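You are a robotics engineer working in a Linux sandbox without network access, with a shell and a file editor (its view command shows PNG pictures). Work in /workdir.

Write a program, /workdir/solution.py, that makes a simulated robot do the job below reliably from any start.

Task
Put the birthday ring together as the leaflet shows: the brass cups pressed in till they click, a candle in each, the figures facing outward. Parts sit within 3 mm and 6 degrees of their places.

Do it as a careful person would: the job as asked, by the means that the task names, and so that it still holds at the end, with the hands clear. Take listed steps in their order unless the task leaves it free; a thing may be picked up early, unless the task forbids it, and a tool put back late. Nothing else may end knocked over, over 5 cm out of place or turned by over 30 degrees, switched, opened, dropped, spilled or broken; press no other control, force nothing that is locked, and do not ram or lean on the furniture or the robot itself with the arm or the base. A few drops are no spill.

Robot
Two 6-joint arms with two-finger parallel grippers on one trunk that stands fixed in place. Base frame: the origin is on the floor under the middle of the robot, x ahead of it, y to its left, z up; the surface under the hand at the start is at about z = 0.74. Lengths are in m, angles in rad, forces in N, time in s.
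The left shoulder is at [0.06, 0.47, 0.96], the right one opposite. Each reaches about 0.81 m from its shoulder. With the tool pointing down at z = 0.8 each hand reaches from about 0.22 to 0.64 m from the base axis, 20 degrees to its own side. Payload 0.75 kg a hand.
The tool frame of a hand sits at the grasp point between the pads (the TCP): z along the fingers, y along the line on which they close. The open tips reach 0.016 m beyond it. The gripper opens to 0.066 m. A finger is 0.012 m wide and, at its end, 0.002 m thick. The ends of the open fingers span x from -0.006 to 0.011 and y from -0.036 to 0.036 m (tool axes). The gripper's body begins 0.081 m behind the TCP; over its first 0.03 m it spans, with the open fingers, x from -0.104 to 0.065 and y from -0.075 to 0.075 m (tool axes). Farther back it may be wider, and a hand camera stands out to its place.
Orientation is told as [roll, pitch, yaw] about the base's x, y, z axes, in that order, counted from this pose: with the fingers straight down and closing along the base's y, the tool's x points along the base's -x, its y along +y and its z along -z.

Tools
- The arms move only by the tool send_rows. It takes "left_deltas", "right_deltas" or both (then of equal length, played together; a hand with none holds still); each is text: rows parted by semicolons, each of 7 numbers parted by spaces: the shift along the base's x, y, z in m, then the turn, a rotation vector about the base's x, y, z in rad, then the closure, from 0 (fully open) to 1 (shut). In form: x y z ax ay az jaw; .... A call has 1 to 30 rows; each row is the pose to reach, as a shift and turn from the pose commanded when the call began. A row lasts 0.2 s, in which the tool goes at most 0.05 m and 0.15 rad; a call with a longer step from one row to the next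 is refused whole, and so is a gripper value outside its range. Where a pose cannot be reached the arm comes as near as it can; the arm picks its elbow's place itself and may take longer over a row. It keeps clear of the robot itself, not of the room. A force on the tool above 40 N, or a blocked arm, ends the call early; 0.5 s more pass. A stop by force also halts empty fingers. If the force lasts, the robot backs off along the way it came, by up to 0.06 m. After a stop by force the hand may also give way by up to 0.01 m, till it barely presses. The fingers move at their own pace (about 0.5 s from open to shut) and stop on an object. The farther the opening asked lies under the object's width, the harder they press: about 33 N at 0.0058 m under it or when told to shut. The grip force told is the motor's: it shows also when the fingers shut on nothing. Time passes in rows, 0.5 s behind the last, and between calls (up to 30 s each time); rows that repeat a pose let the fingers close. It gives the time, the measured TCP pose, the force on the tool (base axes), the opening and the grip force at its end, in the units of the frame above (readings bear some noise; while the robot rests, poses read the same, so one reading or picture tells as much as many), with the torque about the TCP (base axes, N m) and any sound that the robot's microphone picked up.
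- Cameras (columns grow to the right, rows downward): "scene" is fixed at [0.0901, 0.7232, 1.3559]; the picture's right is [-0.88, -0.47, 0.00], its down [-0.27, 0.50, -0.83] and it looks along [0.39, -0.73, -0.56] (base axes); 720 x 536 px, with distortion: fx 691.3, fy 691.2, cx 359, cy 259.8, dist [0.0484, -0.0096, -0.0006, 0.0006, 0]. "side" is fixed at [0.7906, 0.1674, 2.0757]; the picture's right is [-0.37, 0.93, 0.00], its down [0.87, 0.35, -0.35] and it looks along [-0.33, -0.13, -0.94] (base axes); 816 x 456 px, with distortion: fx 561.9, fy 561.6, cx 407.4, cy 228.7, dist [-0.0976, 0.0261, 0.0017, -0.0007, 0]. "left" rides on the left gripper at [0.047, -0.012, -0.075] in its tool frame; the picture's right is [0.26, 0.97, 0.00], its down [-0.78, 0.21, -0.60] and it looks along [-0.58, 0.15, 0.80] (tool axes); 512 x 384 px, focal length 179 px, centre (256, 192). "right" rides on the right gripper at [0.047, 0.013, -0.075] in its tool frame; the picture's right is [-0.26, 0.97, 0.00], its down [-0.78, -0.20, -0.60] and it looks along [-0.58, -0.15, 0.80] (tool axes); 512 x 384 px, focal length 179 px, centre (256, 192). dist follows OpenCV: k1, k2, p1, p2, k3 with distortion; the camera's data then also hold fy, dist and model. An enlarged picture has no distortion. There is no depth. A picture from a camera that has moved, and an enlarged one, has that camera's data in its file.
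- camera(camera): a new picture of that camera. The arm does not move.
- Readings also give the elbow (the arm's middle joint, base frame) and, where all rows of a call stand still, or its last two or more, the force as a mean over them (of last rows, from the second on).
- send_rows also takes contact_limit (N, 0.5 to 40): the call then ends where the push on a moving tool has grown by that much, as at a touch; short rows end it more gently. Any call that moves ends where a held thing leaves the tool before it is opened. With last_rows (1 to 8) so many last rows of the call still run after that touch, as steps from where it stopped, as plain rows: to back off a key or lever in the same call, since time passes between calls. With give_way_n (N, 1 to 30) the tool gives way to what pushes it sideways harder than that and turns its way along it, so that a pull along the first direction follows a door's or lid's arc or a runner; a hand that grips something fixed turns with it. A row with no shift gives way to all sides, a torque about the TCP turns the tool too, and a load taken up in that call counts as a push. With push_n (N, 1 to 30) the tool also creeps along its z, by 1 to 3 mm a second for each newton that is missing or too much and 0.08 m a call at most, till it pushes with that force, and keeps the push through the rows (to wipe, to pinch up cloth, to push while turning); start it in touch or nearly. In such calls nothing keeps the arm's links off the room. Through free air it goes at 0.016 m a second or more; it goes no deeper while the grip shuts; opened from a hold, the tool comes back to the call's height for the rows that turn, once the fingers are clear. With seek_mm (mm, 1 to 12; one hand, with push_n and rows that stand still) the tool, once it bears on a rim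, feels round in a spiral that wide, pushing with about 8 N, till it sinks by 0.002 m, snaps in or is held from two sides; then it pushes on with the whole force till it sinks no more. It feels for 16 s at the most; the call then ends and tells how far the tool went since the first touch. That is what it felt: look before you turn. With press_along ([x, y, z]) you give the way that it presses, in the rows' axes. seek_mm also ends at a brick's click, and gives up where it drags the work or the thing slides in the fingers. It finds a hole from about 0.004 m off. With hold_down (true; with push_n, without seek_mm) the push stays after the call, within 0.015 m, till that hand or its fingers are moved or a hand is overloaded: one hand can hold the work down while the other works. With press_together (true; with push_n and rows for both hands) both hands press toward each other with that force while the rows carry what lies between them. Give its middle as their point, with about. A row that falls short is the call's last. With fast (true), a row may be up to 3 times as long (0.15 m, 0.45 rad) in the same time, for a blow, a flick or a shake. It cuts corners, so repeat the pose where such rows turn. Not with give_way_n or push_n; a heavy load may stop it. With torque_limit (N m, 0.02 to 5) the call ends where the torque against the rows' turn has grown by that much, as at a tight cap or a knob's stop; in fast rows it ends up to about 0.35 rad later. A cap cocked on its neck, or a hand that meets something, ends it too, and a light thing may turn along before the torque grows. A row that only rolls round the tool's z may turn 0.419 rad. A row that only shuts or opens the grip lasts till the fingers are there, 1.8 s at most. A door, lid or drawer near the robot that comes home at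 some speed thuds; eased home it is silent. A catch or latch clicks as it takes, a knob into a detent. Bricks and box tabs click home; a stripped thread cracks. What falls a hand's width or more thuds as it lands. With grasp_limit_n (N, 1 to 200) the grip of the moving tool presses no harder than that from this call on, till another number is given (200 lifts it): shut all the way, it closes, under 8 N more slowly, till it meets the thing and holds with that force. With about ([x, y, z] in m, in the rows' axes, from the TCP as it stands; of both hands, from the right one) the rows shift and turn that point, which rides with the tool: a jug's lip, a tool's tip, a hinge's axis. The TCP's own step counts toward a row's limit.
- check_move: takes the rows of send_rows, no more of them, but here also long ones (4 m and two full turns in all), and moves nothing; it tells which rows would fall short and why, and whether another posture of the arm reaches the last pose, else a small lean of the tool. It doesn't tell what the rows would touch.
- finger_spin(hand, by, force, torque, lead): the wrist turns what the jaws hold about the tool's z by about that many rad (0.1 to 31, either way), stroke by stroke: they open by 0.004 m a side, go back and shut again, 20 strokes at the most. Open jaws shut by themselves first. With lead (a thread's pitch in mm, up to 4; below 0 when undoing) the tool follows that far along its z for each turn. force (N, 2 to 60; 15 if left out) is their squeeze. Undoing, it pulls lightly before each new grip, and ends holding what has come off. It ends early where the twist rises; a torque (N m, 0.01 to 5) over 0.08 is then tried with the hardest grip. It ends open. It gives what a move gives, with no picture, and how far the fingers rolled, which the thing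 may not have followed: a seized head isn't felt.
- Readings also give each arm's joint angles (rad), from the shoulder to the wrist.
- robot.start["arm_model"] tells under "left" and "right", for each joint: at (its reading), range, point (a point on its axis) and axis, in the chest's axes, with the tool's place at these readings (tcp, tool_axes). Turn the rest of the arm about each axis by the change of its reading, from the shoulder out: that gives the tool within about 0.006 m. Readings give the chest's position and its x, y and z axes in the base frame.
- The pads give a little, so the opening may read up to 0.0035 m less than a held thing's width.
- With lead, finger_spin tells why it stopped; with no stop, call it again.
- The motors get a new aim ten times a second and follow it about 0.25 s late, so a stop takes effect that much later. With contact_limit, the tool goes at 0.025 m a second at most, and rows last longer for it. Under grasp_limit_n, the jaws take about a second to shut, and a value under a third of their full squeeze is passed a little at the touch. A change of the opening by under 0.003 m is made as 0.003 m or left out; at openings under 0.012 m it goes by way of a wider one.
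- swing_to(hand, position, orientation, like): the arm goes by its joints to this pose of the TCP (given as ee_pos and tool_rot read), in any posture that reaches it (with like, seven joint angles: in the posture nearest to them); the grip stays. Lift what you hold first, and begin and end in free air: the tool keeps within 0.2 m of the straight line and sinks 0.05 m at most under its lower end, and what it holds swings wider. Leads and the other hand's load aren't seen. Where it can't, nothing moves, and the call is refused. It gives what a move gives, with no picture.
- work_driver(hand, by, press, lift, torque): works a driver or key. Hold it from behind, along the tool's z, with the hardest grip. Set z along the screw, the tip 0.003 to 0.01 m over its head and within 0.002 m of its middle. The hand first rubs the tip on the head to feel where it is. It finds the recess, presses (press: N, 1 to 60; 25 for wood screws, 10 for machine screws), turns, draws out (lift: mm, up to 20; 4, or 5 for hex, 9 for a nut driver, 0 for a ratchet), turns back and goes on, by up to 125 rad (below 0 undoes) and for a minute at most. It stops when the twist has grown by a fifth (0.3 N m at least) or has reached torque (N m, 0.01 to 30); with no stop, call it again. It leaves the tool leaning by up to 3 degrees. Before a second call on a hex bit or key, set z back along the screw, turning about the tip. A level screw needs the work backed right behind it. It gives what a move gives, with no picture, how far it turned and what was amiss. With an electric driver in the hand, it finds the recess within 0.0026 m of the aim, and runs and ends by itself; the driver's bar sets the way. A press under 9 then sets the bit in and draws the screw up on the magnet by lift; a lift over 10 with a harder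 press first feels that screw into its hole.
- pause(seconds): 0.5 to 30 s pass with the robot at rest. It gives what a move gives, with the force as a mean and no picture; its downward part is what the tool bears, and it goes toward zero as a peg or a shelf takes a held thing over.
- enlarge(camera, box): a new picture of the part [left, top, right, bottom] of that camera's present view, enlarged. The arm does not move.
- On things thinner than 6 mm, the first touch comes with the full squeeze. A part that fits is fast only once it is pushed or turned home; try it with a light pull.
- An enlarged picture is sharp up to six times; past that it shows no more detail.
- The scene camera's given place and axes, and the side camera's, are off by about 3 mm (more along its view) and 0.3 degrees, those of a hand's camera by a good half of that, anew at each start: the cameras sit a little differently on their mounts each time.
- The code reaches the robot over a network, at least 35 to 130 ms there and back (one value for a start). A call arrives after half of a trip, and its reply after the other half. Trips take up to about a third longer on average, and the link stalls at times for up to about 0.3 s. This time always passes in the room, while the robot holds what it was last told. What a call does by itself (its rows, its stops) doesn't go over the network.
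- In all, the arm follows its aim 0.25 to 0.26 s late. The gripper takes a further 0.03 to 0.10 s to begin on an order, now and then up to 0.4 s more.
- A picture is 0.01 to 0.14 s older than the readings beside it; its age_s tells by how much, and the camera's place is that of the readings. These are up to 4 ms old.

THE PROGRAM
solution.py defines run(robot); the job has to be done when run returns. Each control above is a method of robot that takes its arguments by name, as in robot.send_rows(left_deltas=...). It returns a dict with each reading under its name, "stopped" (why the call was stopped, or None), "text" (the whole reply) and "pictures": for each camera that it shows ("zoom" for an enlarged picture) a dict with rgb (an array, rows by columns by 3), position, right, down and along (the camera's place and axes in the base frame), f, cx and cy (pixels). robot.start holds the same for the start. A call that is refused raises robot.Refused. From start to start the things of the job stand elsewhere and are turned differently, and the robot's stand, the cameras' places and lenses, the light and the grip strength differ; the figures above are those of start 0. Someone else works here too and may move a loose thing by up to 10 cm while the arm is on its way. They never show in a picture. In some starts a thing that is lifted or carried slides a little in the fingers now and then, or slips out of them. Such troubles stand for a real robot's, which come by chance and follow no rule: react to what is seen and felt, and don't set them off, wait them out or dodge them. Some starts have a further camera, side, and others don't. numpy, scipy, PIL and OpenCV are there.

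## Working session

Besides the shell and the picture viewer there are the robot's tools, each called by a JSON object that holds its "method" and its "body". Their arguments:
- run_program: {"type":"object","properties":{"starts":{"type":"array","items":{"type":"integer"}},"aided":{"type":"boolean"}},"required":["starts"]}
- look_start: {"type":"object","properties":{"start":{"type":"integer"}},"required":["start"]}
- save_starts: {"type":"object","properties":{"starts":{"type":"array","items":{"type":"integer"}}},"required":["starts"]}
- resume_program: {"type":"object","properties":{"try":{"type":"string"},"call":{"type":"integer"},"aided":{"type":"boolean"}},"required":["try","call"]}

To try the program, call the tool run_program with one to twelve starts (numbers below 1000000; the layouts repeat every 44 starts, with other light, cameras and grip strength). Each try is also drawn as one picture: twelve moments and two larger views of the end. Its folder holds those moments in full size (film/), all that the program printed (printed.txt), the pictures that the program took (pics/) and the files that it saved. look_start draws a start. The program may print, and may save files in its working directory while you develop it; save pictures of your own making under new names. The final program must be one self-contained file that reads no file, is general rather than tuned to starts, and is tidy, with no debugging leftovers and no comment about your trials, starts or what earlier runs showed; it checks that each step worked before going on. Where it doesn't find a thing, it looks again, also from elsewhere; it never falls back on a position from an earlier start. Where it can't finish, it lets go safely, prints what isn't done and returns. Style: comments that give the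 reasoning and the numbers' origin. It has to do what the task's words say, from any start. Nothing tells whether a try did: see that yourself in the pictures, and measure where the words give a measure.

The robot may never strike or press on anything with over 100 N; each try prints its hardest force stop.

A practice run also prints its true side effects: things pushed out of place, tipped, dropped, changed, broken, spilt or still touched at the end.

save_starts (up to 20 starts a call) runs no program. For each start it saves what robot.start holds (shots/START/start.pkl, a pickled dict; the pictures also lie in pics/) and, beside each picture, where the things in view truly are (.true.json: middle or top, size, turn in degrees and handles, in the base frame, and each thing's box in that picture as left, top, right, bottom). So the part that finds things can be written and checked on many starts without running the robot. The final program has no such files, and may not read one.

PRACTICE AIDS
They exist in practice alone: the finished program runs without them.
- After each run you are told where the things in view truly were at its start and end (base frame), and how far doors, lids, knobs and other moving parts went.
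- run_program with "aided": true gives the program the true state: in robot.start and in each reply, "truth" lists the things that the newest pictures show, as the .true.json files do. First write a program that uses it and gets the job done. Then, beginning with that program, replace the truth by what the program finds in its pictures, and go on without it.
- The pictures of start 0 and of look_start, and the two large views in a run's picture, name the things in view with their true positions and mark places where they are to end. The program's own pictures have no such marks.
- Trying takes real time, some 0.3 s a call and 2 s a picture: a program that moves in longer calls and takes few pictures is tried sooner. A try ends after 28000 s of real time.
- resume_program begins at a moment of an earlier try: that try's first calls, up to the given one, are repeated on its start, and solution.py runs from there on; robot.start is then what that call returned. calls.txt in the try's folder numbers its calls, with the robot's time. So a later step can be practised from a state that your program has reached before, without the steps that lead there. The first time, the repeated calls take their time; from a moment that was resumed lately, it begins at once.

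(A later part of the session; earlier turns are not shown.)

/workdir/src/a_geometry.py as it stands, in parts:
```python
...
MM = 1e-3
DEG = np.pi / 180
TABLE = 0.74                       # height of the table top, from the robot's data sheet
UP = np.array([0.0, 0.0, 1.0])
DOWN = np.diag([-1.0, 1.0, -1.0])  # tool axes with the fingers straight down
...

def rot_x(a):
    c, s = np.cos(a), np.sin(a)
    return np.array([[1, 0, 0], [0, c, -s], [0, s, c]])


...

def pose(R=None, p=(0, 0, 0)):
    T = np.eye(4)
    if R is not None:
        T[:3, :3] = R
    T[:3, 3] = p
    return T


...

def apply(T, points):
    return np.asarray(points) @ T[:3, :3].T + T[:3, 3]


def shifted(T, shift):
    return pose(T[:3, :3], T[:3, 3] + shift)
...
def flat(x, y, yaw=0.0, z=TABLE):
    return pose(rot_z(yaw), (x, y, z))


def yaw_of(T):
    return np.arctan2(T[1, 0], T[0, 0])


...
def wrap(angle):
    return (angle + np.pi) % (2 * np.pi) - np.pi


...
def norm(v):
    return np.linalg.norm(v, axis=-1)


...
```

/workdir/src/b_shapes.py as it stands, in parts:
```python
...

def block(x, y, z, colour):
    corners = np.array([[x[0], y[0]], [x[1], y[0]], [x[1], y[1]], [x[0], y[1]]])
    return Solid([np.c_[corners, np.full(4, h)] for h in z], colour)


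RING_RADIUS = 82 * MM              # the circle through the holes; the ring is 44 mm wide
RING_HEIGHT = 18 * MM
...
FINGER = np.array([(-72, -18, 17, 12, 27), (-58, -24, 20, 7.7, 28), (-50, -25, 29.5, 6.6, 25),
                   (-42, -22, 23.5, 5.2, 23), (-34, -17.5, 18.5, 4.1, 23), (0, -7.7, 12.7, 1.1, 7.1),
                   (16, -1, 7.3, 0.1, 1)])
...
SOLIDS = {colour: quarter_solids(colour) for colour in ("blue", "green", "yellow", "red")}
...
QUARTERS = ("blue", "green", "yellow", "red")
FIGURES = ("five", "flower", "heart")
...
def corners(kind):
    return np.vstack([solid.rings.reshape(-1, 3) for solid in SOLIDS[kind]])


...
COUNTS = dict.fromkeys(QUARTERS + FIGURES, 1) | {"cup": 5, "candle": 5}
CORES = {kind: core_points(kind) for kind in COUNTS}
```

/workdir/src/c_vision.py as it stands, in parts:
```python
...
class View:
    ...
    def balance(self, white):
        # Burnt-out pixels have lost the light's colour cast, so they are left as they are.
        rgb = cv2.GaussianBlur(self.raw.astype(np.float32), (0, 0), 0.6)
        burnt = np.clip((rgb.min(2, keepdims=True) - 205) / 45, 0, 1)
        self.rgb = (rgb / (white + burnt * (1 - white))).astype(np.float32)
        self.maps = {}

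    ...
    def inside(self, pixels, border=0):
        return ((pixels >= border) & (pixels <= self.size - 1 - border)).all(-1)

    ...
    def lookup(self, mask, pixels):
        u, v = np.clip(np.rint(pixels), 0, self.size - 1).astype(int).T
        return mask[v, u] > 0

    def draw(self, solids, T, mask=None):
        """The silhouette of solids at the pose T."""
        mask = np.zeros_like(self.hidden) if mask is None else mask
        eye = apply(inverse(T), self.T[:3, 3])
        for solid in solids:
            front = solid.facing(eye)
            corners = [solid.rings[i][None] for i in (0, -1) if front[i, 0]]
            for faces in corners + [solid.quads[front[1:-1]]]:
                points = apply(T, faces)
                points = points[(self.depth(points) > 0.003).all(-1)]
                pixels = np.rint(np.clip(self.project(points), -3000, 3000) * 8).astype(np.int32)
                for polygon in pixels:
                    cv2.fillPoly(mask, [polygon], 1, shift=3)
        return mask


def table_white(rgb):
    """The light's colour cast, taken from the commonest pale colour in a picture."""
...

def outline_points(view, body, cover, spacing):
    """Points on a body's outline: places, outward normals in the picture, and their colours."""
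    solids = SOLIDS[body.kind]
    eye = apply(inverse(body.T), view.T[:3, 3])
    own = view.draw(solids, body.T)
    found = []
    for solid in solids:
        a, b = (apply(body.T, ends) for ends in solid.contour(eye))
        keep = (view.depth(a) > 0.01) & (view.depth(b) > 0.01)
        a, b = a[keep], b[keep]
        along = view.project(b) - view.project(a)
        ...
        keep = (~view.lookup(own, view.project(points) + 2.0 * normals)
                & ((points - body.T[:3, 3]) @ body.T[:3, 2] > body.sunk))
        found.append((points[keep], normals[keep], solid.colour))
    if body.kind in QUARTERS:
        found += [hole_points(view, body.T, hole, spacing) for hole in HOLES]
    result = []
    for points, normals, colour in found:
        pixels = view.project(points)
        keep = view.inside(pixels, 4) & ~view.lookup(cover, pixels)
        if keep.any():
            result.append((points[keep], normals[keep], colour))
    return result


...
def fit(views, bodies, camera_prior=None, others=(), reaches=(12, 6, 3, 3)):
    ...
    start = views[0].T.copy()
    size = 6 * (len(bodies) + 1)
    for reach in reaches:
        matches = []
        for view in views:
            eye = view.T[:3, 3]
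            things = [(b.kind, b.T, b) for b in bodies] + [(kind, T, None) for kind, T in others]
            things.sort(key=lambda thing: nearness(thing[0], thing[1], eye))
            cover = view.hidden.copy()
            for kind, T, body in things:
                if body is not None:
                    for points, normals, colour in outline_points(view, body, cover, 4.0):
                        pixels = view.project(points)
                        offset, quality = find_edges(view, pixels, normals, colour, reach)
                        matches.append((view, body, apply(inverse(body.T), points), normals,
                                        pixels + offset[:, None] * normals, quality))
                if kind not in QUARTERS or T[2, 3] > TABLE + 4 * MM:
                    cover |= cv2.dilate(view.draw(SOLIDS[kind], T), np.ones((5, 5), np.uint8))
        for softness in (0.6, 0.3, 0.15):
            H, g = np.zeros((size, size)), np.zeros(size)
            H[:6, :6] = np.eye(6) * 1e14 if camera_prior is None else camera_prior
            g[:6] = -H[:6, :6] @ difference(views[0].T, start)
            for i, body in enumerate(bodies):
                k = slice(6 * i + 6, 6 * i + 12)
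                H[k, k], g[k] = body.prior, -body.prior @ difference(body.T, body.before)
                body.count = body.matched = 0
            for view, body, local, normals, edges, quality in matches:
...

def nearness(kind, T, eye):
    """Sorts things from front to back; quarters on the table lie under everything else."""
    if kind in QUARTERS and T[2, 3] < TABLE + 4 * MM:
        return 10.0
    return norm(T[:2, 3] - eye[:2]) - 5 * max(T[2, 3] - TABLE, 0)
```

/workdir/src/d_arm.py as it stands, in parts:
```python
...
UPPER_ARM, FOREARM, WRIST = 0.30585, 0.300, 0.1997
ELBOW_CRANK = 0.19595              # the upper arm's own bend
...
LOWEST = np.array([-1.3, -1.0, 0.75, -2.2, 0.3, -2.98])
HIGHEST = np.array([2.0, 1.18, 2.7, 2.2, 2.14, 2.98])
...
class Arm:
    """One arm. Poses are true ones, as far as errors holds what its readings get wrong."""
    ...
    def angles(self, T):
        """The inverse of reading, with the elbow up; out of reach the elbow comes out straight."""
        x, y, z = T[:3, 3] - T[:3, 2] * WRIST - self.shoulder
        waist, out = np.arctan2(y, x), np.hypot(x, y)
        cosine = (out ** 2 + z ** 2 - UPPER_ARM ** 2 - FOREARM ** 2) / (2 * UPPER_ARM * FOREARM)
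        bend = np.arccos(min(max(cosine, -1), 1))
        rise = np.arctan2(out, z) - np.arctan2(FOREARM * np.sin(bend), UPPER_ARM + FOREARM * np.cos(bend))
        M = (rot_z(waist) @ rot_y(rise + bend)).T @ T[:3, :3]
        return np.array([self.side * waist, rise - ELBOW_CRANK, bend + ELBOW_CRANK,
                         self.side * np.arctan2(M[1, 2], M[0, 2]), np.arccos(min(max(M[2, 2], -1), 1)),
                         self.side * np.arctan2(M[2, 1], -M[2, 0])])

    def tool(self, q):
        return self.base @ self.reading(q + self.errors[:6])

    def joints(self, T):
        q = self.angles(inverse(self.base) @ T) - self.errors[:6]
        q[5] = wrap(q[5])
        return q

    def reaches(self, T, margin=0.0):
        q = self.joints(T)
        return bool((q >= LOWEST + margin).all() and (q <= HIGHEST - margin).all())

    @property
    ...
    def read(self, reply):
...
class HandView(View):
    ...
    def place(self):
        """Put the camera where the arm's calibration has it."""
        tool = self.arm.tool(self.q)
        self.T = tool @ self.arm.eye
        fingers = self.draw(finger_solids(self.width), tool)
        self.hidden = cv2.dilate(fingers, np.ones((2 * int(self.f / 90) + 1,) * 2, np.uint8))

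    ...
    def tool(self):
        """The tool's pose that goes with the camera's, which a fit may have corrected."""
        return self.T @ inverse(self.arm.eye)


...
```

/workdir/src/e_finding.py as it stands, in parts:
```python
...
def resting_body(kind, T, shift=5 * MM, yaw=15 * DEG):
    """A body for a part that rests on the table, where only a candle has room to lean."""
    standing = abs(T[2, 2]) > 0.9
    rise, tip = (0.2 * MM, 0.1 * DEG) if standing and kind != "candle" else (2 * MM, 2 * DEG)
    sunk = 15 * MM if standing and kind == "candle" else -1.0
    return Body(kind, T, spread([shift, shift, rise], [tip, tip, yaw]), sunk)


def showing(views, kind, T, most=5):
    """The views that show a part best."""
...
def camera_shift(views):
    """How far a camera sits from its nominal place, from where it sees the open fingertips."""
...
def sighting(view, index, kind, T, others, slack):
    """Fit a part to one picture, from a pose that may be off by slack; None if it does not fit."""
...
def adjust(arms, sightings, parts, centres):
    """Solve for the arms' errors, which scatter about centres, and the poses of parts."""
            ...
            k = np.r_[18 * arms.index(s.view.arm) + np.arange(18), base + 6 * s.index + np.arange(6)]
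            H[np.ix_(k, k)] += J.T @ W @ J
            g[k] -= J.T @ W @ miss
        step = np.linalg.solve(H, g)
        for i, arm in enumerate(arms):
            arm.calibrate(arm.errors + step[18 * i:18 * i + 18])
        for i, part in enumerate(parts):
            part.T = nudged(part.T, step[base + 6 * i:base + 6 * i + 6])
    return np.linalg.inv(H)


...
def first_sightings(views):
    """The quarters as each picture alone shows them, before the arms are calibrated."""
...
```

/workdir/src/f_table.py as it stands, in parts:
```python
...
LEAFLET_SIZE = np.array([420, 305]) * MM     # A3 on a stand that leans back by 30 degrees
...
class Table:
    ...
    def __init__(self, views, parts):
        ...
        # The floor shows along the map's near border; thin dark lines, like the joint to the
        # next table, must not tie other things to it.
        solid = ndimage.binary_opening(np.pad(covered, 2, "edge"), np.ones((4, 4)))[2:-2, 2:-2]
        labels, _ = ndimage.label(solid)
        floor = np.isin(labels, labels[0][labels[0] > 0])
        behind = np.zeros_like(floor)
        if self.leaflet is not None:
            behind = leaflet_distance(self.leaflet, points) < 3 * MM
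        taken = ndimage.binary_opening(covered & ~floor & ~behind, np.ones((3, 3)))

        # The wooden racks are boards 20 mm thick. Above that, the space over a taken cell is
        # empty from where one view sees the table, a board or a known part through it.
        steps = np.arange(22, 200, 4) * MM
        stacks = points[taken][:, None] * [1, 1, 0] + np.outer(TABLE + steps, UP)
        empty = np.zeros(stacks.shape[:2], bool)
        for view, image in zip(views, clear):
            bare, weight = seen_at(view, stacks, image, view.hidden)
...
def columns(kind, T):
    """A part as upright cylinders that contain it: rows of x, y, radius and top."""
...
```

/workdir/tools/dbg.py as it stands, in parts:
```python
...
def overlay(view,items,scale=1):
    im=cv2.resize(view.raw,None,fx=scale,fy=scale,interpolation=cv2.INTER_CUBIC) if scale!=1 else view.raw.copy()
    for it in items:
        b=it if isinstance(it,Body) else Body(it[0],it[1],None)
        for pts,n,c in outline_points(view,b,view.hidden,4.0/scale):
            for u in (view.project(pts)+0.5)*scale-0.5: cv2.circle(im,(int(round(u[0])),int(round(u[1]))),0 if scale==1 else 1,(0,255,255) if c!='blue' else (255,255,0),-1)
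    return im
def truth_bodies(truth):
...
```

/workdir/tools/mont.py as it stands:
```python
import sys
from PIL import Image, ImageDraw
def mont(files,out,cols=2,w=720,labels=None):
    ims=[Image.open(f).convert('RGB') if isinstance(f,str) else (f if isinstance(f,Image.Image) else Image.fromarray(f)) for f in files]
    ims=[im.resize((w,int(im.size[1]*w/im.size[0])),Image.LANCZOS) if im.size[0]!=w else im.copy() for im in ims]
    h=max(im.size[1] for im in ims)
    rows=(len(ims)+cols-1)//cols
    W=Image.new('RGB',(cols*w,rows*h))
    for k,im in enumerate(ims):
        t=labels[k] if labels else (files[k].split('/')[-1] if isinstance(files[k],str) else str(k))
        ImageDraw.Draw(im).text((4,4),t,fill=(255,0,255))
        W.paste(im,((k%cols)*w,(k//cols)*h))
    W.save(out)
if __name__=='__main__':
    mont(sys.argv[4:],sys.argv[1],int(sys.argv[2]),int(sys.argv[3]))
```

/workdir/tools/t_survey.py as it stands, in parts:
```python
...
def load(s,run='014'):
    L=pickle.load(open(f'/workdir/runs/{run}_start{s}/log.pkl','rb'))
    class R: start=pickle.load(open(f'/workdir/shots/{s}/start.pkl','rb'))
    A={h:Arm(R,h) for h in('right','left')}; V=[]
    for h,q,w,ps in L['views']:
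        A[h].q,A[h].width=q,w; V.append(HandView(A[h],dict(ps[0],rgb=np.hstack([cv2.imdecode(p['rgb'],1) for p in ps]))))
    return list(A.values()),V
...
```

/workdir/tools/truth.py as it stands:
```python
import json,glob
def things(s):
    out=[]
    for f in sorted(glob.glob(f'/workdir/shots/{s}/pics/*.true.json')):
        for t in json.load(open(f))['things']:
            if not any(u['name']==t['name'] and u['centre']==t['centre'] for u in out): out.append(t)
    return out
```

View /tmp/c.png

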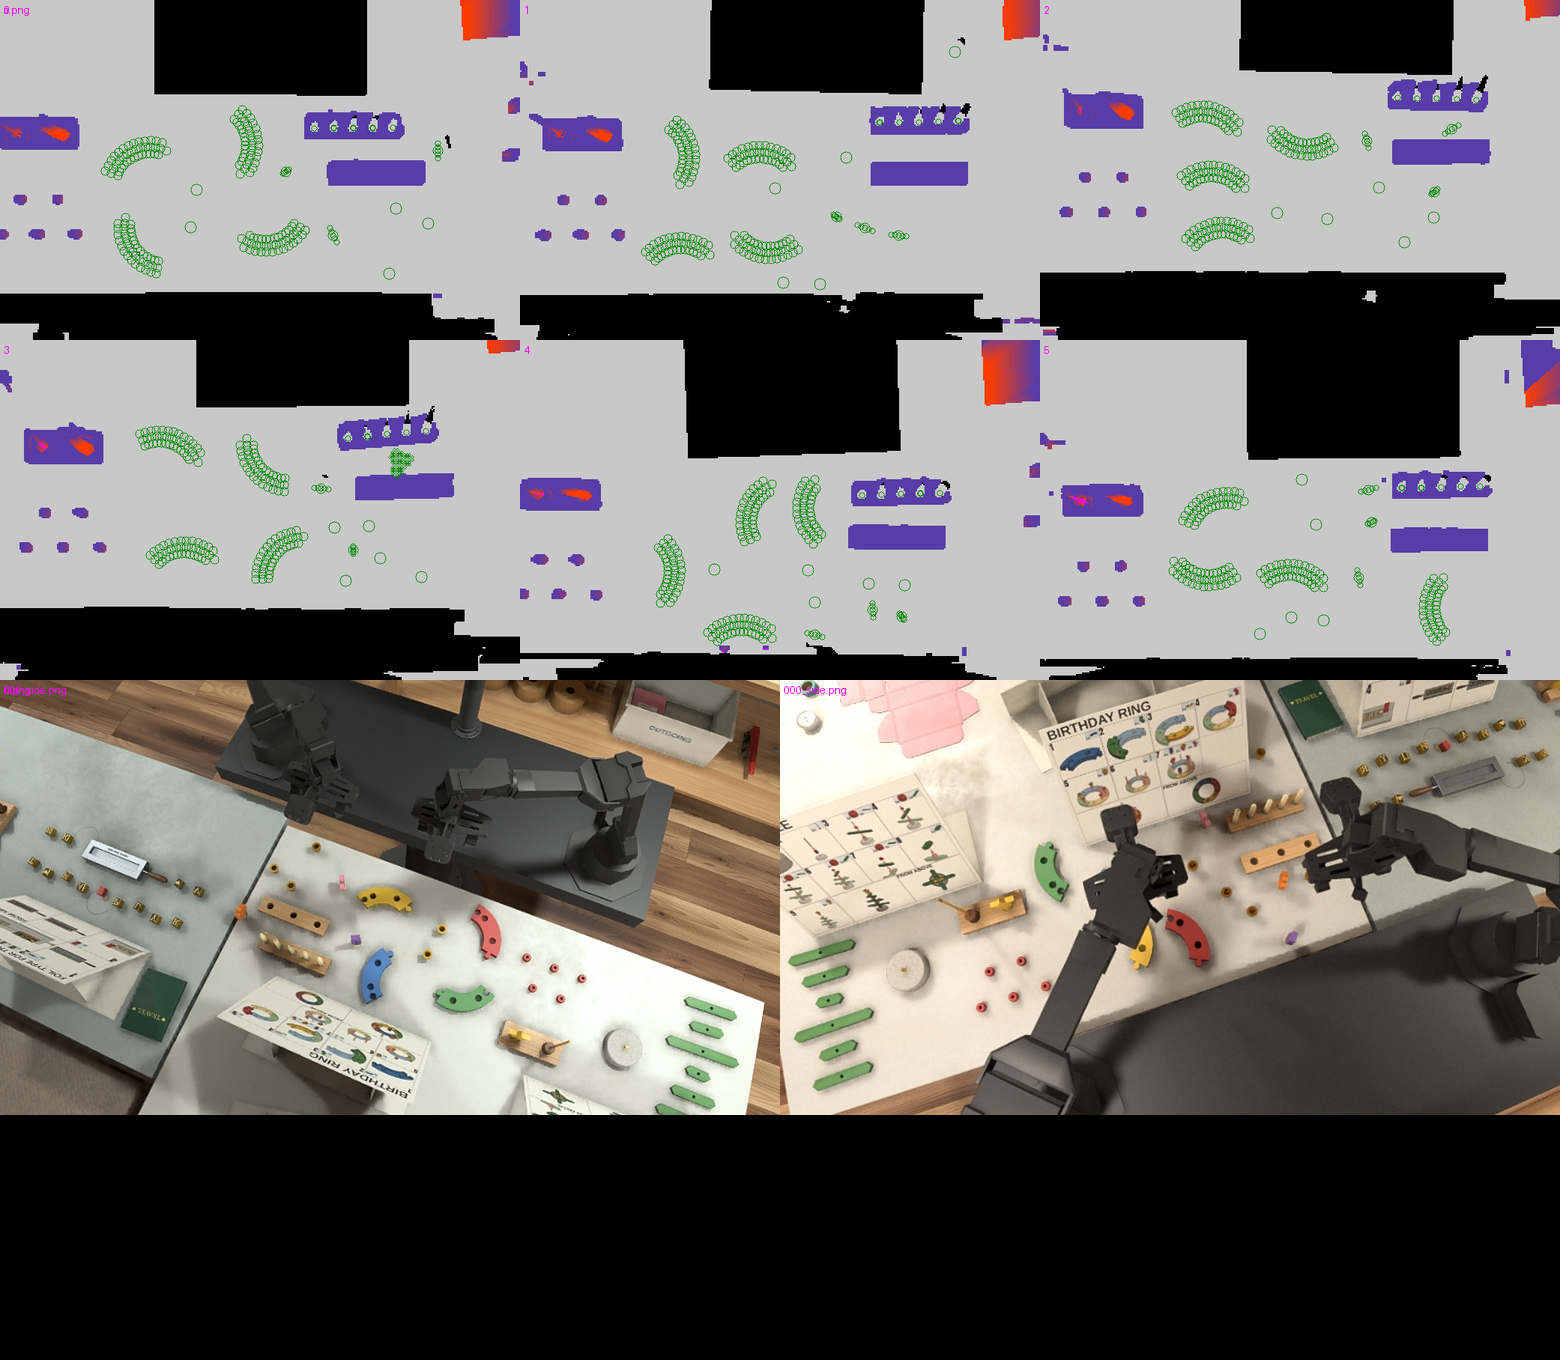

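```bash
cd /workdir && python - <<'E'
import json,numpy as np,cv2,pickle
from PIL import Image
def ray(f,u):
    c=json.load(open(f)); K=np.array([[c['f'],0,c['cx']],[0,c.get('fy',c['f']),c['cy']],[0,0,1]])
    n=cv2.undistortPoints(np.array([[u]],float),K,np.array(c.get('dist',[0]*5)))[0,0]
    return np.array(c['position']),n[0]*np.array(c['right'])+n[1]*np.array(c['down'])+np.array(c['along'])
k=816/780
for f,us in (('shots/0/pics/000_side.json',[(218,84),(640,232),(430,158)]),('shots/8/pics/000_side.json',[(215,372),(590,246),(400,312)])):
    for u in us:
        p,d=ray(f,np.array(u)*k); print([ (p+d*(z-p[2])/d[2]).round(3).tolist() for z in (0.74,0.79,0.833)])
s=pickle.load(open('shots/0/start.pkl','rb')); print(s['arm_model']['right'] if 1 else 0)
E
cd tools; python - <<'E'
from PIL import Image
from mont import mont
a=Image.open('../shots/0/pics/000_side.png').crop((200,20,740,290)); b=Image.open('../shots/29/pics/000_scene.png'); c=Image.open('../shots/8/pics/000_scene.png')
mont([b,c],'/tmp/a.png',2,720)
E
```

```text
[[0.112, -0.656, 0.74], [0.137, -0.626, 0.79], [0.159, -0.599, 0.833]]
[[0.106, 0.62, 0.74], [0.132, 0.603, 0.79], [0.154, 0.589, 0.833]]
[[0.112, 0.018, 0.74], [0.137, 0.023, 0.79], [0.159, 0.028, 0.833]]
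[[0.2, 0.618, 0.74], [0.198, 0.599, 0.79], [0.197, 0.583, 0.833]]
[[0.193, -0.265, 0.74], [0.191, -0.241, 0.79], [0.19, -0.221, 0.833]]
[[0.195, 0.196, 0.74], [0.194, 0.198, 0.79], [0.192, 0.199, 0.833]]
{'at': [0.86778, 0.06423, 0.0, 1.41354, 0.00192, 1.6729, 0.86638], 'range': [[-3.05433, 3.05433], [-1.81514, 1.22173], [0.0, 0.0], [0.03491, 3.10669], [-3.05433, 3.05433], [-1.8326, 2.19911], [-3.05433, 3.05433]], 'point': [[0.06, -0.47, -0.048], [0.06, -0.47, 0.0], [0.06, -0.47, 0.0], [0.1109, -0.41, 0.2956], [0.2396, -0.2581, 0.3141], [0.304, -0.1821, 0.3234], [0.3032, -0.1827, 0.2187]], 'axis': [[0.0, 0.0, 1.0], [-0.7629, 0.6465, 0.0], [0.0, 0.0, 0.0], [-0.7629, 0.6465, 0.0], [0.6437, 0.7596, 0.0929], [-0.763, 0.6464, 0.0019], [-0.0073, -0.0056, -1.0]], 'slides': [False, False, False, False, False, False, False], 'tcp': [0.3026, -0.1832, 0.1237], 'tool_axes': [[-1.0, -0.0008, 0.0065], [-0.0008, 1.0, -0.0056], [-0.0065, -0.0056, -1.0]]}
```

View /tmp/a.png

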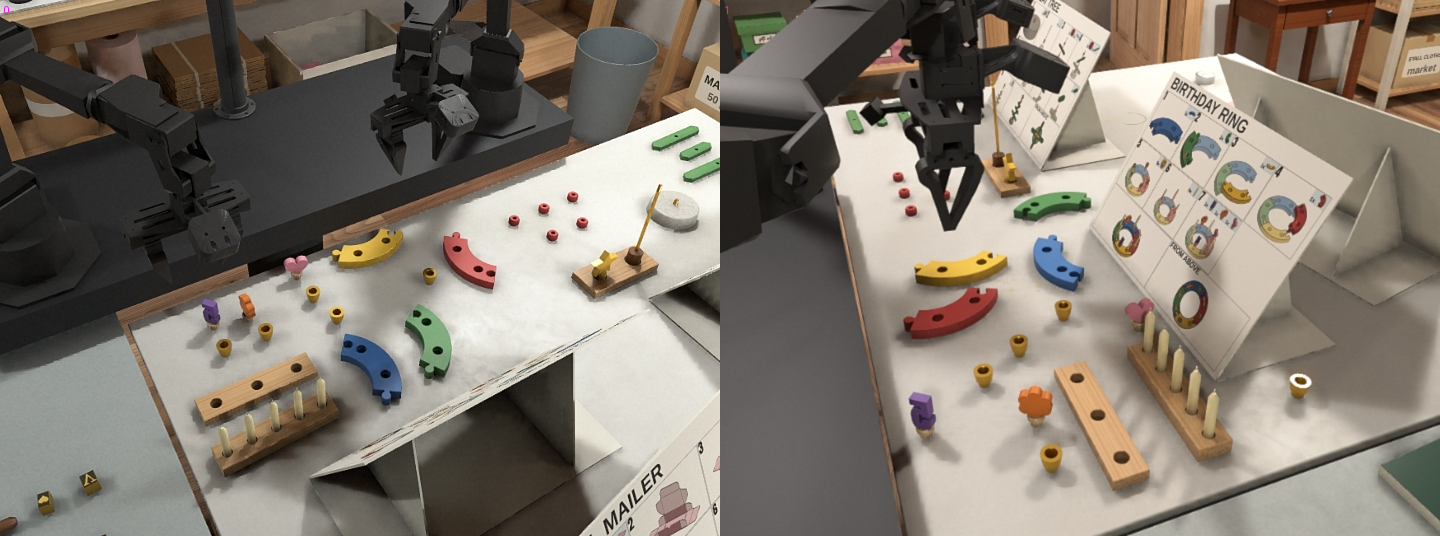

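```bash
cd /workdir/tools && rm -f /tmp/a.png && python - <<'E'
import json,numpy as np,cv2
from PIL import Image
from mont import mont
ims=[]
for s,cam in ((0,'side'),(29,'scene'),(8,'side'),(37,'scene')):
    c=json.load(open(f'../shots/{s}/pics/000_{cam}.json')); K=np.array([[c['f'],0,c['cx']],[0,c.get('fy',c['f']),c['cy']],[0,0,1]])
    im=np.array(Image.open(f'../shots/{s}/pics/000_{cam}.png').convert('RGB')); im=(255*(im/255.)**.6).astype(np.uint8)
    R=np.array([c['right'],c['down'],c['along']])
    for x,z,col in((0.18,0.833,(255,0,0)),(0.18,0.783,(0,255,0))):
        P=np.array([(x,y,z) for y in np.linspace(-.6,.6,41)]+[(xx,y,z) for xx in np.linspace(-.15,x,12) for y in(-.6,.6)])
        L=(P-c['position'])@R.T; L=L[(L[:,2]>.1)&(np.abs(L[:,:2]/L[:,2:]).max(1)<1)]
        if len(L)==0: continue
        u=cv2.projectPoints(L,np.zeros(3),np.zeros(3),K,np.array(c.get('dist',[0]*5),float))[0][:,0]
        for p in u: cv2.circle(im,(int(p[0]),int(p[1])),1,col,-1)
    ims.append(im)
mont(ims,'/tmp/a.png',2,720)
E
```

```text
(no output)
```

View /tmp/a.png

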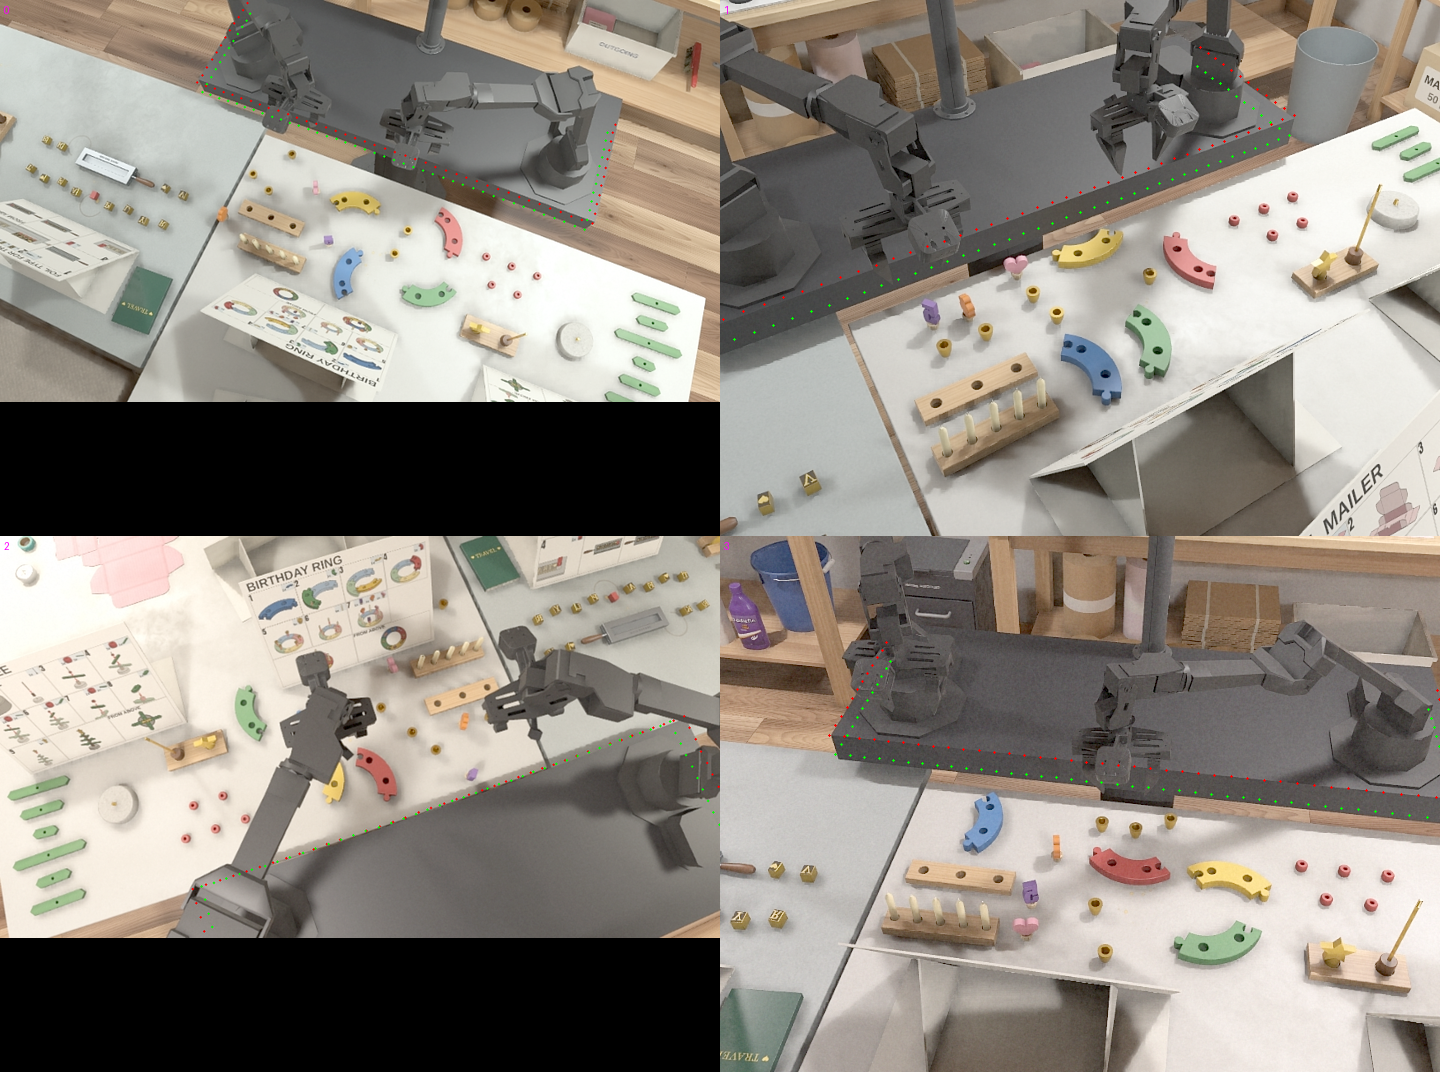

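```bash
cd /workdir
python - <<'E'
s=open('src/a_geometry.py').read()
a=s.index('def rot_x'); b=s.index('def pose(')
s=s[:a]+'''def rotation(angle, i, j):
    """Rotations from axis i toward axis j, for one angle or an array of them."""
    R = np.tile(np.eye(3), np.shape(angle) + (1, 1))
    R[..., i, i] = R[..., j, j] = np.cos(angle)
    R[..., j, i], R[..., i, j] = np.sin(angle), -np.sin(angle)
    return R


def rot_x(angle):
    return rotation(angle, 1, 2)


def rot_y(angle):
    return rotation(angle, 2, 0)


def rot_z(angle):
    return rotation(angle, 0, 1)


'''+s[b:]
s=s.replace('''def apply(T, points):
    return np.asarray(points) @ T[:3, :3].T + T[:3, 3]
''','''def apply(T, points):
    if T.ndim > 2:
        return points @ T[:, :3, :3].swapaxes(1, 2) + T[:, None, :3, 3]
    return np.asarray(points) @ T[:3, :3].T + T[:3, 3]
''')
open('src/a_geometry.py','w').write(s)

s=open('src/d_arm.py').read()
a=s.index('        x, y, z = T[:3, 3] - T[:3, 2]'); b=s.index('    def tool(self, q)')
s=s[:a]+'''        x, y, z = (T[..., :3, 3] - T[..., :3, 2] * WRIST - self.shoulder).T
        waist, out = np.arctan2(y, x), np.hypot(x, y)
        cosine = (out ** 2 + z ** 2 - UPPER_ARM ** 2 - FOREARM ** 2) / (2 * UPPER_ARM * FOREARM)
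        bend = np.arccos(np.clip(cosine, -1, 1))
        rise = np.arctan2(out, z) - np.arctan2(FOREARM * np.sin(bend), UPPER_ARM + FOREARM * np.cos(bend))
        M = rot_y(-rise - bend) @ rot_z(-waist) @ T[..., :3, :3]
        return np.stack([self.side * waist, rise - ELBOW_CRANK, bend + ELBOW_CRANK,
                         self.side * np.arctan2(M[..., 1, 2], M[..., 0, 2]),
                         np.arccos(np.clip(M[..., 2, 2], -1, 1)),
                         self.side * np.arctan2(M[..., 2, 1], -M[..., 2, 0])], -1)

'''+s[b:]
s=s.replace("q[5] = wrap(q[5])","q[..., 5] = wrap(q[..., 5])")
s=s.replace('''        q = self.joints(T)
        return bool((q >= LOWEST + margin).all() and (q <= HIGHEST - margin).all())
''','''        q = self.joints(T)
        return ((q >= LOWEST + margin) & (q <= HIGHEST - margin)).all(-1)
''')
open('src/d_arm.py','w').write(s)

s=open('src/f_table.py').read()
s=s.replace("taken = ndimage.binary_opening(covered & ~floor & ~behind, np.ones((3, 3)))",
"""rim = ndimage.binary_dilation(floor, iterations=5)     # it lies in the robot's shadow
        taken = ndimage.binary_opening(covered & ~rim & ~behind, np.ones((3, 3)))""")
open('src/f_table.py','w').write(s)

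s=open('src/b_shapes.py').read()
a=s.index('def block('); b=s.index('RING_RADIUS =')
s=s[:a]+s[b:]
open('src/b_shapes.py','w').write(s)

s=open('src/c_vision.py').read()
s=s.replace('''def outline_points(view, body, cover, spacing):
    """Points on a body's outline: places, outward normals in the picture, and their colours."""
''','''def outline_points(view, body, cover, low_cover, spacing=4.0):
    """Points on a body's outline: places, outward normals in the picture, and their colours.

    Cover marks the pixels where something hides the body, low_cover where only its foot.
    """
''')
s=s.replace('''        keep = view.inside(pixels, 4) & ~view.lookup(cover, pixels)
''','''        keep = (view.inside(pixels, 4) & ~view.lookup(cover, pixels)
                & ~(view.lookup(low_cover, pixels) & (points[:, 2] < TABLE + RING_HEIGHT - 4 * MM)))
''')
s=s.replace('''            cover = view.hidden.copy()
            for kind, T, body in things:
                if body is not None:
                    for points, normals, colour in outline_points(view, body, cover, 4.0):
''','''            cover = view.hidden.copy()
            masks = [view.draw(SOLIDS[kind], T) for kind, T, _ in things]
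            low = [lies_low(kind, T) for kind, T, _ in things]
            for i, (_, _, body) in enumerate(things):
                if body is not None:
                    low_cover = sum((mask for j, mask in enumerate(masks) if low[i] and low[j] and j != i),
                                    np.zeros_like(cover))
                    for points, normals, colour in outline_points(view, body, cover, low_cover):
''')
s=s.replace('''                if kind not in QUARTERS or T[2, 3] > TABLE + 4 * MM:
                    cover |= cv2.dilate(view.draw(SOLIDS[kind], T), np.ones((5, 5), np.uint8))
''','''                if not low[i]:
                    cover |= cv2.dilate(masks[i], np.ones((5, 5), np.uint8))
''')
s=s.replace('''def nearness(kind, T, eye):
    """Sorts things from front to back; quarters on the table lie under everything else."""
    if kind in QUARTERS and T[2, 3] < TABLE + 4 * MM:
''','''def lies_low(kind, T):
    return kind in QUARTERS and T[2, 3] < TABLE + 4 * MM


def nearness(kind, T, eye):
    """Sorts things from front to back; quarters on the table lie under everything else."""
    if lies_low(kind, T):
''')
s=s.replace('''        mask = np.zeros_like(self.hidden) if mask is None else mask
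        eye''','''        mask = np.zeros_like(self.hidden)
        eye''').replace("def draw(self, solids, T, mask=None):","def draw(self, solids, T):")
s=s.replace('''                for polygon in pixels:
''','''                shown = ((pixels.max(1) > 0) & (pixels.min(1) < 8 * self.size)).all(-1)
                for polygon in pixels[shown]:
''')
open('src/c_vision.py','w').write(s)
s=open('tools/dbg.py').read()
s=s.replace("view.hidden,4.0/scale","view.hidden,0*view.hidden,4.0/scale")
open('tools/dbg.py','w').write(s)

s=open('src/e_finding.py').read()
s+='''

def calibrate(arms, views):
    """Find the arms' errors and the four quarters; None if a quarter was not seen."""
    centres = []
    for arm in arms:
        own = [view for view in views if view.arm is arm]
        arm.white = np.median([table_white(view.raw) for view in own], 0)
        for view in own:
            view.balance(arm.white)
        centres.append(np.r_[np.zeros(12), camera_shift(own), np.zeros(3)])
        arm.calibrate(centres[-1])
        for view in own:
            view.place()
    sightings, parts = first_sightings(views), []
    for index, kind in enumerate(QUARTERS):
        poses = [s.T for s in sightings if s.index == index]
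        if len(poses) < 2:
            return None
        # The sighting nearest to the others starts each quarter off, so stray ones do not.
        T = min(poses, key=lambda T: sum(min(norm(T[:2, 3] - U[:2, 3]), 0.06) for U in poses))
        parts.append(resting_body(kind, flat(*T[:2, 3], yaw_of(T)), 0.1, 1.0))
    for slack in (6 * MM, 3 * MM, None):
        adjust(arms, sightings, parts, centres)
        for view in views:
            view.place()
        if slack:
            sightings = [sighting(view, index, part.kind, part.T,
                                  [(other.kind, other.T) for other in parts if other is not part], slack)
                         for index, part in enumerate(parts)
                         for view in showing(views, part.kind, part.T, len(views))]
            sightings = [s for s in sightings if s is not None]
    return parts
'''
s=s.replace("    return np.linalg.inv(H)\n","")
open('src/e_finding.py','w').write(s)
E
cat > src/g_room.py <<'E'
from f_table import *


# ---------------------------------------------------------------- room for the hands

MARGINS = np.array([1.5, 3, 5, 8, 12, 18]) * MM
DECK = (0.177, 0.835)              # front edge and top of the slab on which the arms stand
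# The gripper's body as boxes in the right tool's frame (mm), measured in pictures of it: the
# fingers' rail, the camera, the second camera's case and the wrist.
BODY = [((-28, 28), (-75, 75), (-106, -81)), ((20, 65), (2, 24), (-88, -64)),
        ((-110, -25), (-22, 22), (-142, -95)), ((-30, 30), (-25, 25), (-200, -106))]


def spaced(low, high, step=8.0):
    return np.linspace(low, high, int(np.ceil((high - low) / step)) + 1)


def box_points(*spans):
    """Points on the faces of a box, closer together than a candle is thick."""
    points = np.stack(np.meshgrid(*(spaced(*span) for span in spans)), -1).reshape(-1, 3)
    return points[((points == points.min(0)) | (points == points.max(0))).any(1)]


BODY_POINTS = np.vstack([box_points(*box) for box in BODY]) * MM


def finger_points(width):
    points = []
    for z in spaced(FINGER[0, 0], FINGER[-1, 0], 5.5):
        x0, x1, y0, y1 = (np.interp(z, FINGER[:, 0], column) for column in FINGER.T[1:])
        points.append(box_points((x0, x1), (y0, y1), (z, z)) * MM + [0, width / 2, 0])
    return np.vstack(points + [p * [1, -1, 1] for p in points])


def hand_points(arm, width):
    return np.vstack([finger_points(width), BODY_POINTS * [1, arm.side, 1]])


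def part_points(kind):
    return np.vstack([corners(kind)[::2], CORES[kind]])


class Room:
    """Heights of all that stands on the table, one map for each margin by which it is grown.

    Everything counts as solid down to the table, so a pose that is clear can be reached from above.
    """

    ORIGIN, SHAPE, PIXEL = np.array([0.0, -0.75]), (640, 1000), 1.5 * MM

    def __init__(self, cylinders, base=None):
        self.maps = np.zeros((len(MARGINS), *self.SHAPE), np.float32)
        cylinders = cylinders[np.argsort(cylinders[:, 3])]
        centres = np.rint((cylinders[:, :2] - self.ORIGIN) / self.PIXEL * 8).astype(int).tolist()
        for heights, margin in zip(self.maps, MARGINS):
            for (row, column), (_, _, radius, top) in zip(centres, cylinders):
                cv2.circle(heights, (column, row), int((radius + margin) / self.PIXEL * 8),
                           top + margin, -1, shift=3)
        if base is not None:
            np.maximum(self.maps, base.maps, out=self.maps)

    def clearance(self, points):
        """The widest margin that a set of points keeps, for each of several sets; 0 if none."""
        cells = np.rint((points[..., :2] - self.ORIGIN) / self.PIXEL).astype(int)
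        rows, cols = np.moveaxis(np.clip(cells, 0, np.array(self.SHAPE) - 1), -1, 0)
        clear = [(points[..., 2] > heights[rows, cols]).all(-1) for heights in self.maps]
        return np.r_[0, MARGINS][np.sum(clear, 0)]


def fixed_room(table):
    """The room that the racks, other people's things, the leaflet and the robot's deck leave."""
    cylinders = [table.columns]
    if table.leaflet is not None:
        u, v = np.meshgrid(spaced(-LEAFLET_SIZE[0] / 2, LEAFLET_SIZE[0] / 2, 4 * MM),
                           spaced(0, LEAFLET_SIZE[1], 8 * MM))
        face = apply(table.leaflet, np.c_[u.ravel(), v.ravel(), np.zeros(u.size)])
        cylinders.append(np.insert(face, 2, 3 * MM, axis=1))
    room = Room(np.vstack(cylinders))
    for heights, margin in zip(room.maps, MARGINS):
        rows = int((DECK[0] + margin) / Room.PIXEL) + 1
        heights[:rows] = np.maximum(heights[:rows], DECK[1] + margin)
    return room


# ---------------------------------------------------------------- grips

PINCH = np.array([2.5, 0.0, 8.0]) * MM     # where the pads press, in the tool frame


class Grip:
    """A way to hold a part: the tool's pose in the part's frame, with the width that it pinches."""

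    def __init__(self, point, yaw, lean, width, cost=0.0, back=0.0):
        R = rot_z(yaw) @ rot_y(lean * DEG) @ DOWN
        self.T = pose(R, np.asarray(point) * MM - R @ PINCH - R[:, 2] * back * MM)
        self.width, self.lean = width * MM, lean
        self.opening = self.width + 14 * MM
        # A leaning hand hides more of the work, and its errors grow.
        self.cost = cost + (lean / 20) ** 2


def grips_of(kind):
    """Grips lean only about the line on which the fingers close, so the pads stay flat on the part."""
    leans = (0, 8, -8, 16, -16, 24, -24, 32, -32, 40, -40)
    if kind in QUARTERS:
        return [Grip((82 * np.sin(at * DEG), 82 * np.cos(at * DEG) - 82, 11.5), yaw - at * DEG, lean, 44,
                     (at / 25) ** 2)
                for at in (0, 14, -14, 28, -28) for yaw in (0, np.pi) for lean in leans]
    # The steep grips take a part that lies on its side, and set it on its foot.
    steep = (45, -45, 54, -54)
    if kind == "cup":
        return ([Grip((0, 0, 24), 0, lean, 25) for lean in leans]
                + [Grip((0, 0, 23), 0, lean, 25) for lean in steep + (90, -90, 135, -135)])
    if kind == "candle":
        return ([Grip((0, 0, 55), 0, lean, 12) for lean in leans]
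                + [Grip((0, 0, 50), 0, lean, 12, back=6) for lean in steep + (90, -90)])
    yaws = (0, np.pi) if kind == "five" else (0,)
    height, widest, across = {"five": (48, 36, 25), "flower": (42, 35.6, 39), "heart": (36, 37.5, 42)}[kind]
    return ([Grip((0, 0, height), yaw, lean, 12) for yaw in yaws for lean in leans]
            + [Grip((0, 0, widest), yaw + np.pi / 2, lean, across, 3, back=5)
               for yaw in yaws for lean in steep + (90, -90, 0, 20, -20, 35, -35)])


GRIPS = {kind: grips_of(kind) for kind in COUNTS}


def twins(kind, T):
    """The poses in which a part looks as it does at T."""
    if kind in QUARTERS or kind == "five":
        return T[None]
    # Round parts are counted from a level y axis, along which fingers can close on a lying one.
    first = np.arctan2(-T[2, 1], -T[2, 0]) if kind not in FIGURES and abs(T[2, 2]) < 0.9 else 0.0
    angles = first + np.arange(0, 360, 180 if kind in FIGURES else 15) * DEG
    return np.array([T @ pose(rot_z(angle)) for angle in angles])


def grip_costs(arm, kind, T, room):
    """For each grip of a part at T, what it costs this arm (inf: impossible) and the part's pose."""
    poses = twins(kind, T)
    costs, chosen = np.full(len(GRIPS[kind]), np.inf), [T] * len(GRIPS[kind])
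    shapes = {}
    for i, grip in enumerate(GRIPS[kind]):
        tools = poses @ grip.T
        raised = tools + pose(None, UP * 0.05) - np.eye(4)
        index = np.flatnonzero((np.abs(tools[:, 2, 1]) < 0.1) & (tools[:, 2, 2] < -np.cos(56 * DEG)))
        index = index[arm.reaches(tools[index], 0.04) & arm.reaches(raised[index])]
        if len(index) == 0:
            continue
        if grip.opening not in shapes:
            shapes[grip.opening] = hand_points(arm, grip.opening)
        points = apply(tools[index], shapes[grip.opening])
        clearance = room.clearance(points) * (points[:, -len(BODY_POINTS):, 2].min(1) > TABLE + 6 * MM)
        q = arm.joints(tools[index])
        # Clearance counts most; then a well bent elbow, and joints far from their ends.
        cost = ((9 * MM / np.maximum(clearance, 1e-6)) ** 2 + (np.maximum(1.05 - q[:, 2], 0) / 0.2) ** 2
                + 0.5 * q[:, 3] ** 2 + 0.3 * (q[:, 5] / 2) ** 2)
        if clearance.max() > 0:
            costs[i], chosen[i] = cost.min(), poses[index[cost.argmin()]]
    return costs, chosen
E
cd tools && cat > t_grip.py <<'E'
from t_survey import *
from g_room import *
class TB: columns=np.zeros((0,4)); leaflet=None
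base=fixed_room(TB)
class R: start=pickle.load(open(f'/workdir/shots/0/start.pkl','rb'))
A=[Arm(R,h) for h in('right','left')]
print(len(hand_points(A[0],.04)))
t=time.time()
for s in range(44):
    P=truth_bodies(things(s)); out=[]
    for i,(k,T) in enumerate(P):
        room=Room(np.vstack([columns(*p) for j,p in enumerate(P) if j!=i]),base)
        c=np.array([grip_costs(a,k,T,room)[0]+[g.cost for g in GRIPS[k]] for a in A])
        if c.min()>4: out.append((k,T[:2,3].round(3).tolist(),round(yaw_of(T)/DEG),round(c.min(),1)))
    if out: print(s,out)
print(time.time()-t)
E
python t_grip.py
```

```text
2026
0 [('blue', [0.538, 0.017], -174, np.float64(4.0))]
5 [('candle', [0.544, -0.059], -166, np.float64(4.1)), ('candle', [0.553, -0.097], -166, np.float64(4.5))]
7 [('blue', [0.527, -0.004], 82, np.float64(4.6)), ('candle', [0.632, -0.198], 178, np.float64(4.2)), ('candle', [0.63, -0.237], 178, np.float64(4.4))]
8 [('heart', [0.544, 0.013], 6, np.float64(8.2))]
9 [('cup', [0.716, -0.271], -49, np.float64(4.3))]
10 [('heart', [0.722, -0.274], 148, np.float64(inf))]
12 [('candle', [0.576, -0.063], 174, np.float64(7.0)), ('candle', [0.572, -0.102], 174, np.float64(4.5))]
13 [('candle', [0.605, -0.118], 177, np.float64(6.3)), ('candle', [0.603, -0.157], 177, np.float64(4.9))]
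14 [('blue', [0.561, 0.031], -3, np.float64(5.6)), ('candle', [0.585, -0.115], -168, np.float64(4.3)), ('candle', [0.593, -0.153], -168, np.float64(4.6))]
16 [('candle', [0.621, -0.106], 175, np.float64(6.9)), ('candle', [0.617, -0.145], 175, np.float64(5.7)), ('candle', [0.614, -0.184], 175, np.float64(4.8))]
18 [('candle', [0.61, -0.07], 174, np.float64(8.1)), ('candle', [0.606, -0.108], 174, np.float64(6.9)), ('candle', [0.602, -0.147], 174, np.float64(5.0)), ('five', [0.69, -0.186], -177, np.float64(6.3))]
19 [('yellow', [0.227, 0.322], 90, np.float64(6.5))]
21 [('candle', [0.637, -0.206], 177, np.float64(4.2)), ('candle', [0.635, -0.245], 177, np.float64(4.5))]
23 [('heart', [0.221, -0.184], 97, np.float64(4.3))]
24 [('green', [0.621, 0.177], -107, np.float64(4.2)), ('candle', [0.622, -0.177], -175, np.float64(4.1)), ('candle', [0.625, -0.216], -175, np.float64(4.5))]
26 [('candle', [0.566, -0.077], -176, np.float64(5.2)), ('candle', [0.568, -0.116], -176, np.float64(4.8))]
27 [('candle', [0.561, -0.043], 179, np.float64(5.8)), ('candle', [0.56, -0.082], 179, np.float64(4.9))]
39 [('heart', [0.675, -0.261], 68, np.float64(8.6)), ('flower', [0.581, 0.091], 16, np.float64(5.5))]
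41 [('candle', [0.612, -0.055], -152, np.float64(6.0)), ('candle', [0.63, -0.089], -152, np.float64(7.3)), ('candle', [0.649, -0.124], -152, np.float64(7.0)), ('candle', [0.667, -0.158], -152, np.float64(6.9)), ('candle', [0.685, -0.193], -152, np.float64(5.2))]
42 [('five', [0.691, -0.258], 165, np.float64(4.6))]
43 [('blue', [0.599, -0.029], -77, np.float64(inf)), ('flower', [0.614, -0.157], -149, np.float64(10.5))]
30.364930868148804
```

```bash
cd /workdir/tools && python - <<'E'
from truth import things
for s in (0,44,88,1,45,89,2,46,3,47):
    t=things(s); print(s,[(x['centre'][:2],x['yaw']) for x in (t[0],t[4],t[10])])
E
```

```text
0 [([0.537, 0.026], -174.0), ([0.562, -0.109], 180.0), ([0.517, -0.357], 3.0)]
44 [([0.537, 0.026], -174.0), ([0.562, -0.109], 180.0), ([0.517, -0.357], 3.0)]
88 [([0.537, 0.026], -174.0), ([0.562, -0.109], 180.0), ([0.517, -0.357], 3.0)]
1 [([0.323, 0.025], 86.0), ([0.575, -0.204], 180.0), ([0.348, -0.241], 80.0)]
45 [([0.323, 0.025], 86.0), ([0.575, -0.204], 180.0), ([0.348, -0.241], 80.0)]
89 [([0.323, 0.025], 86.0), ([0.575, -0.204], 180.0), ([0.348, -0.241], 80.0)]
2 [([0.488, 0.066], 72.0), ([0.513, -0.056], 171.0), ([0.3, 0.083], 138.0)]
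46 [([0.488, 0.066], 72.0), ([0.513, -0.056], 171.0), ([0.3, 0.083], 138.0)]
3 [([0.523, -0.04], 91.0), ([0.574, -0.225], -177.0), ([0.316, -0.369], 140.0)]
47 [([0.523, -0.04], 91.0), ([0.574, -0.225], -177.0), ([0.316, -0.369], 140.0)]
```

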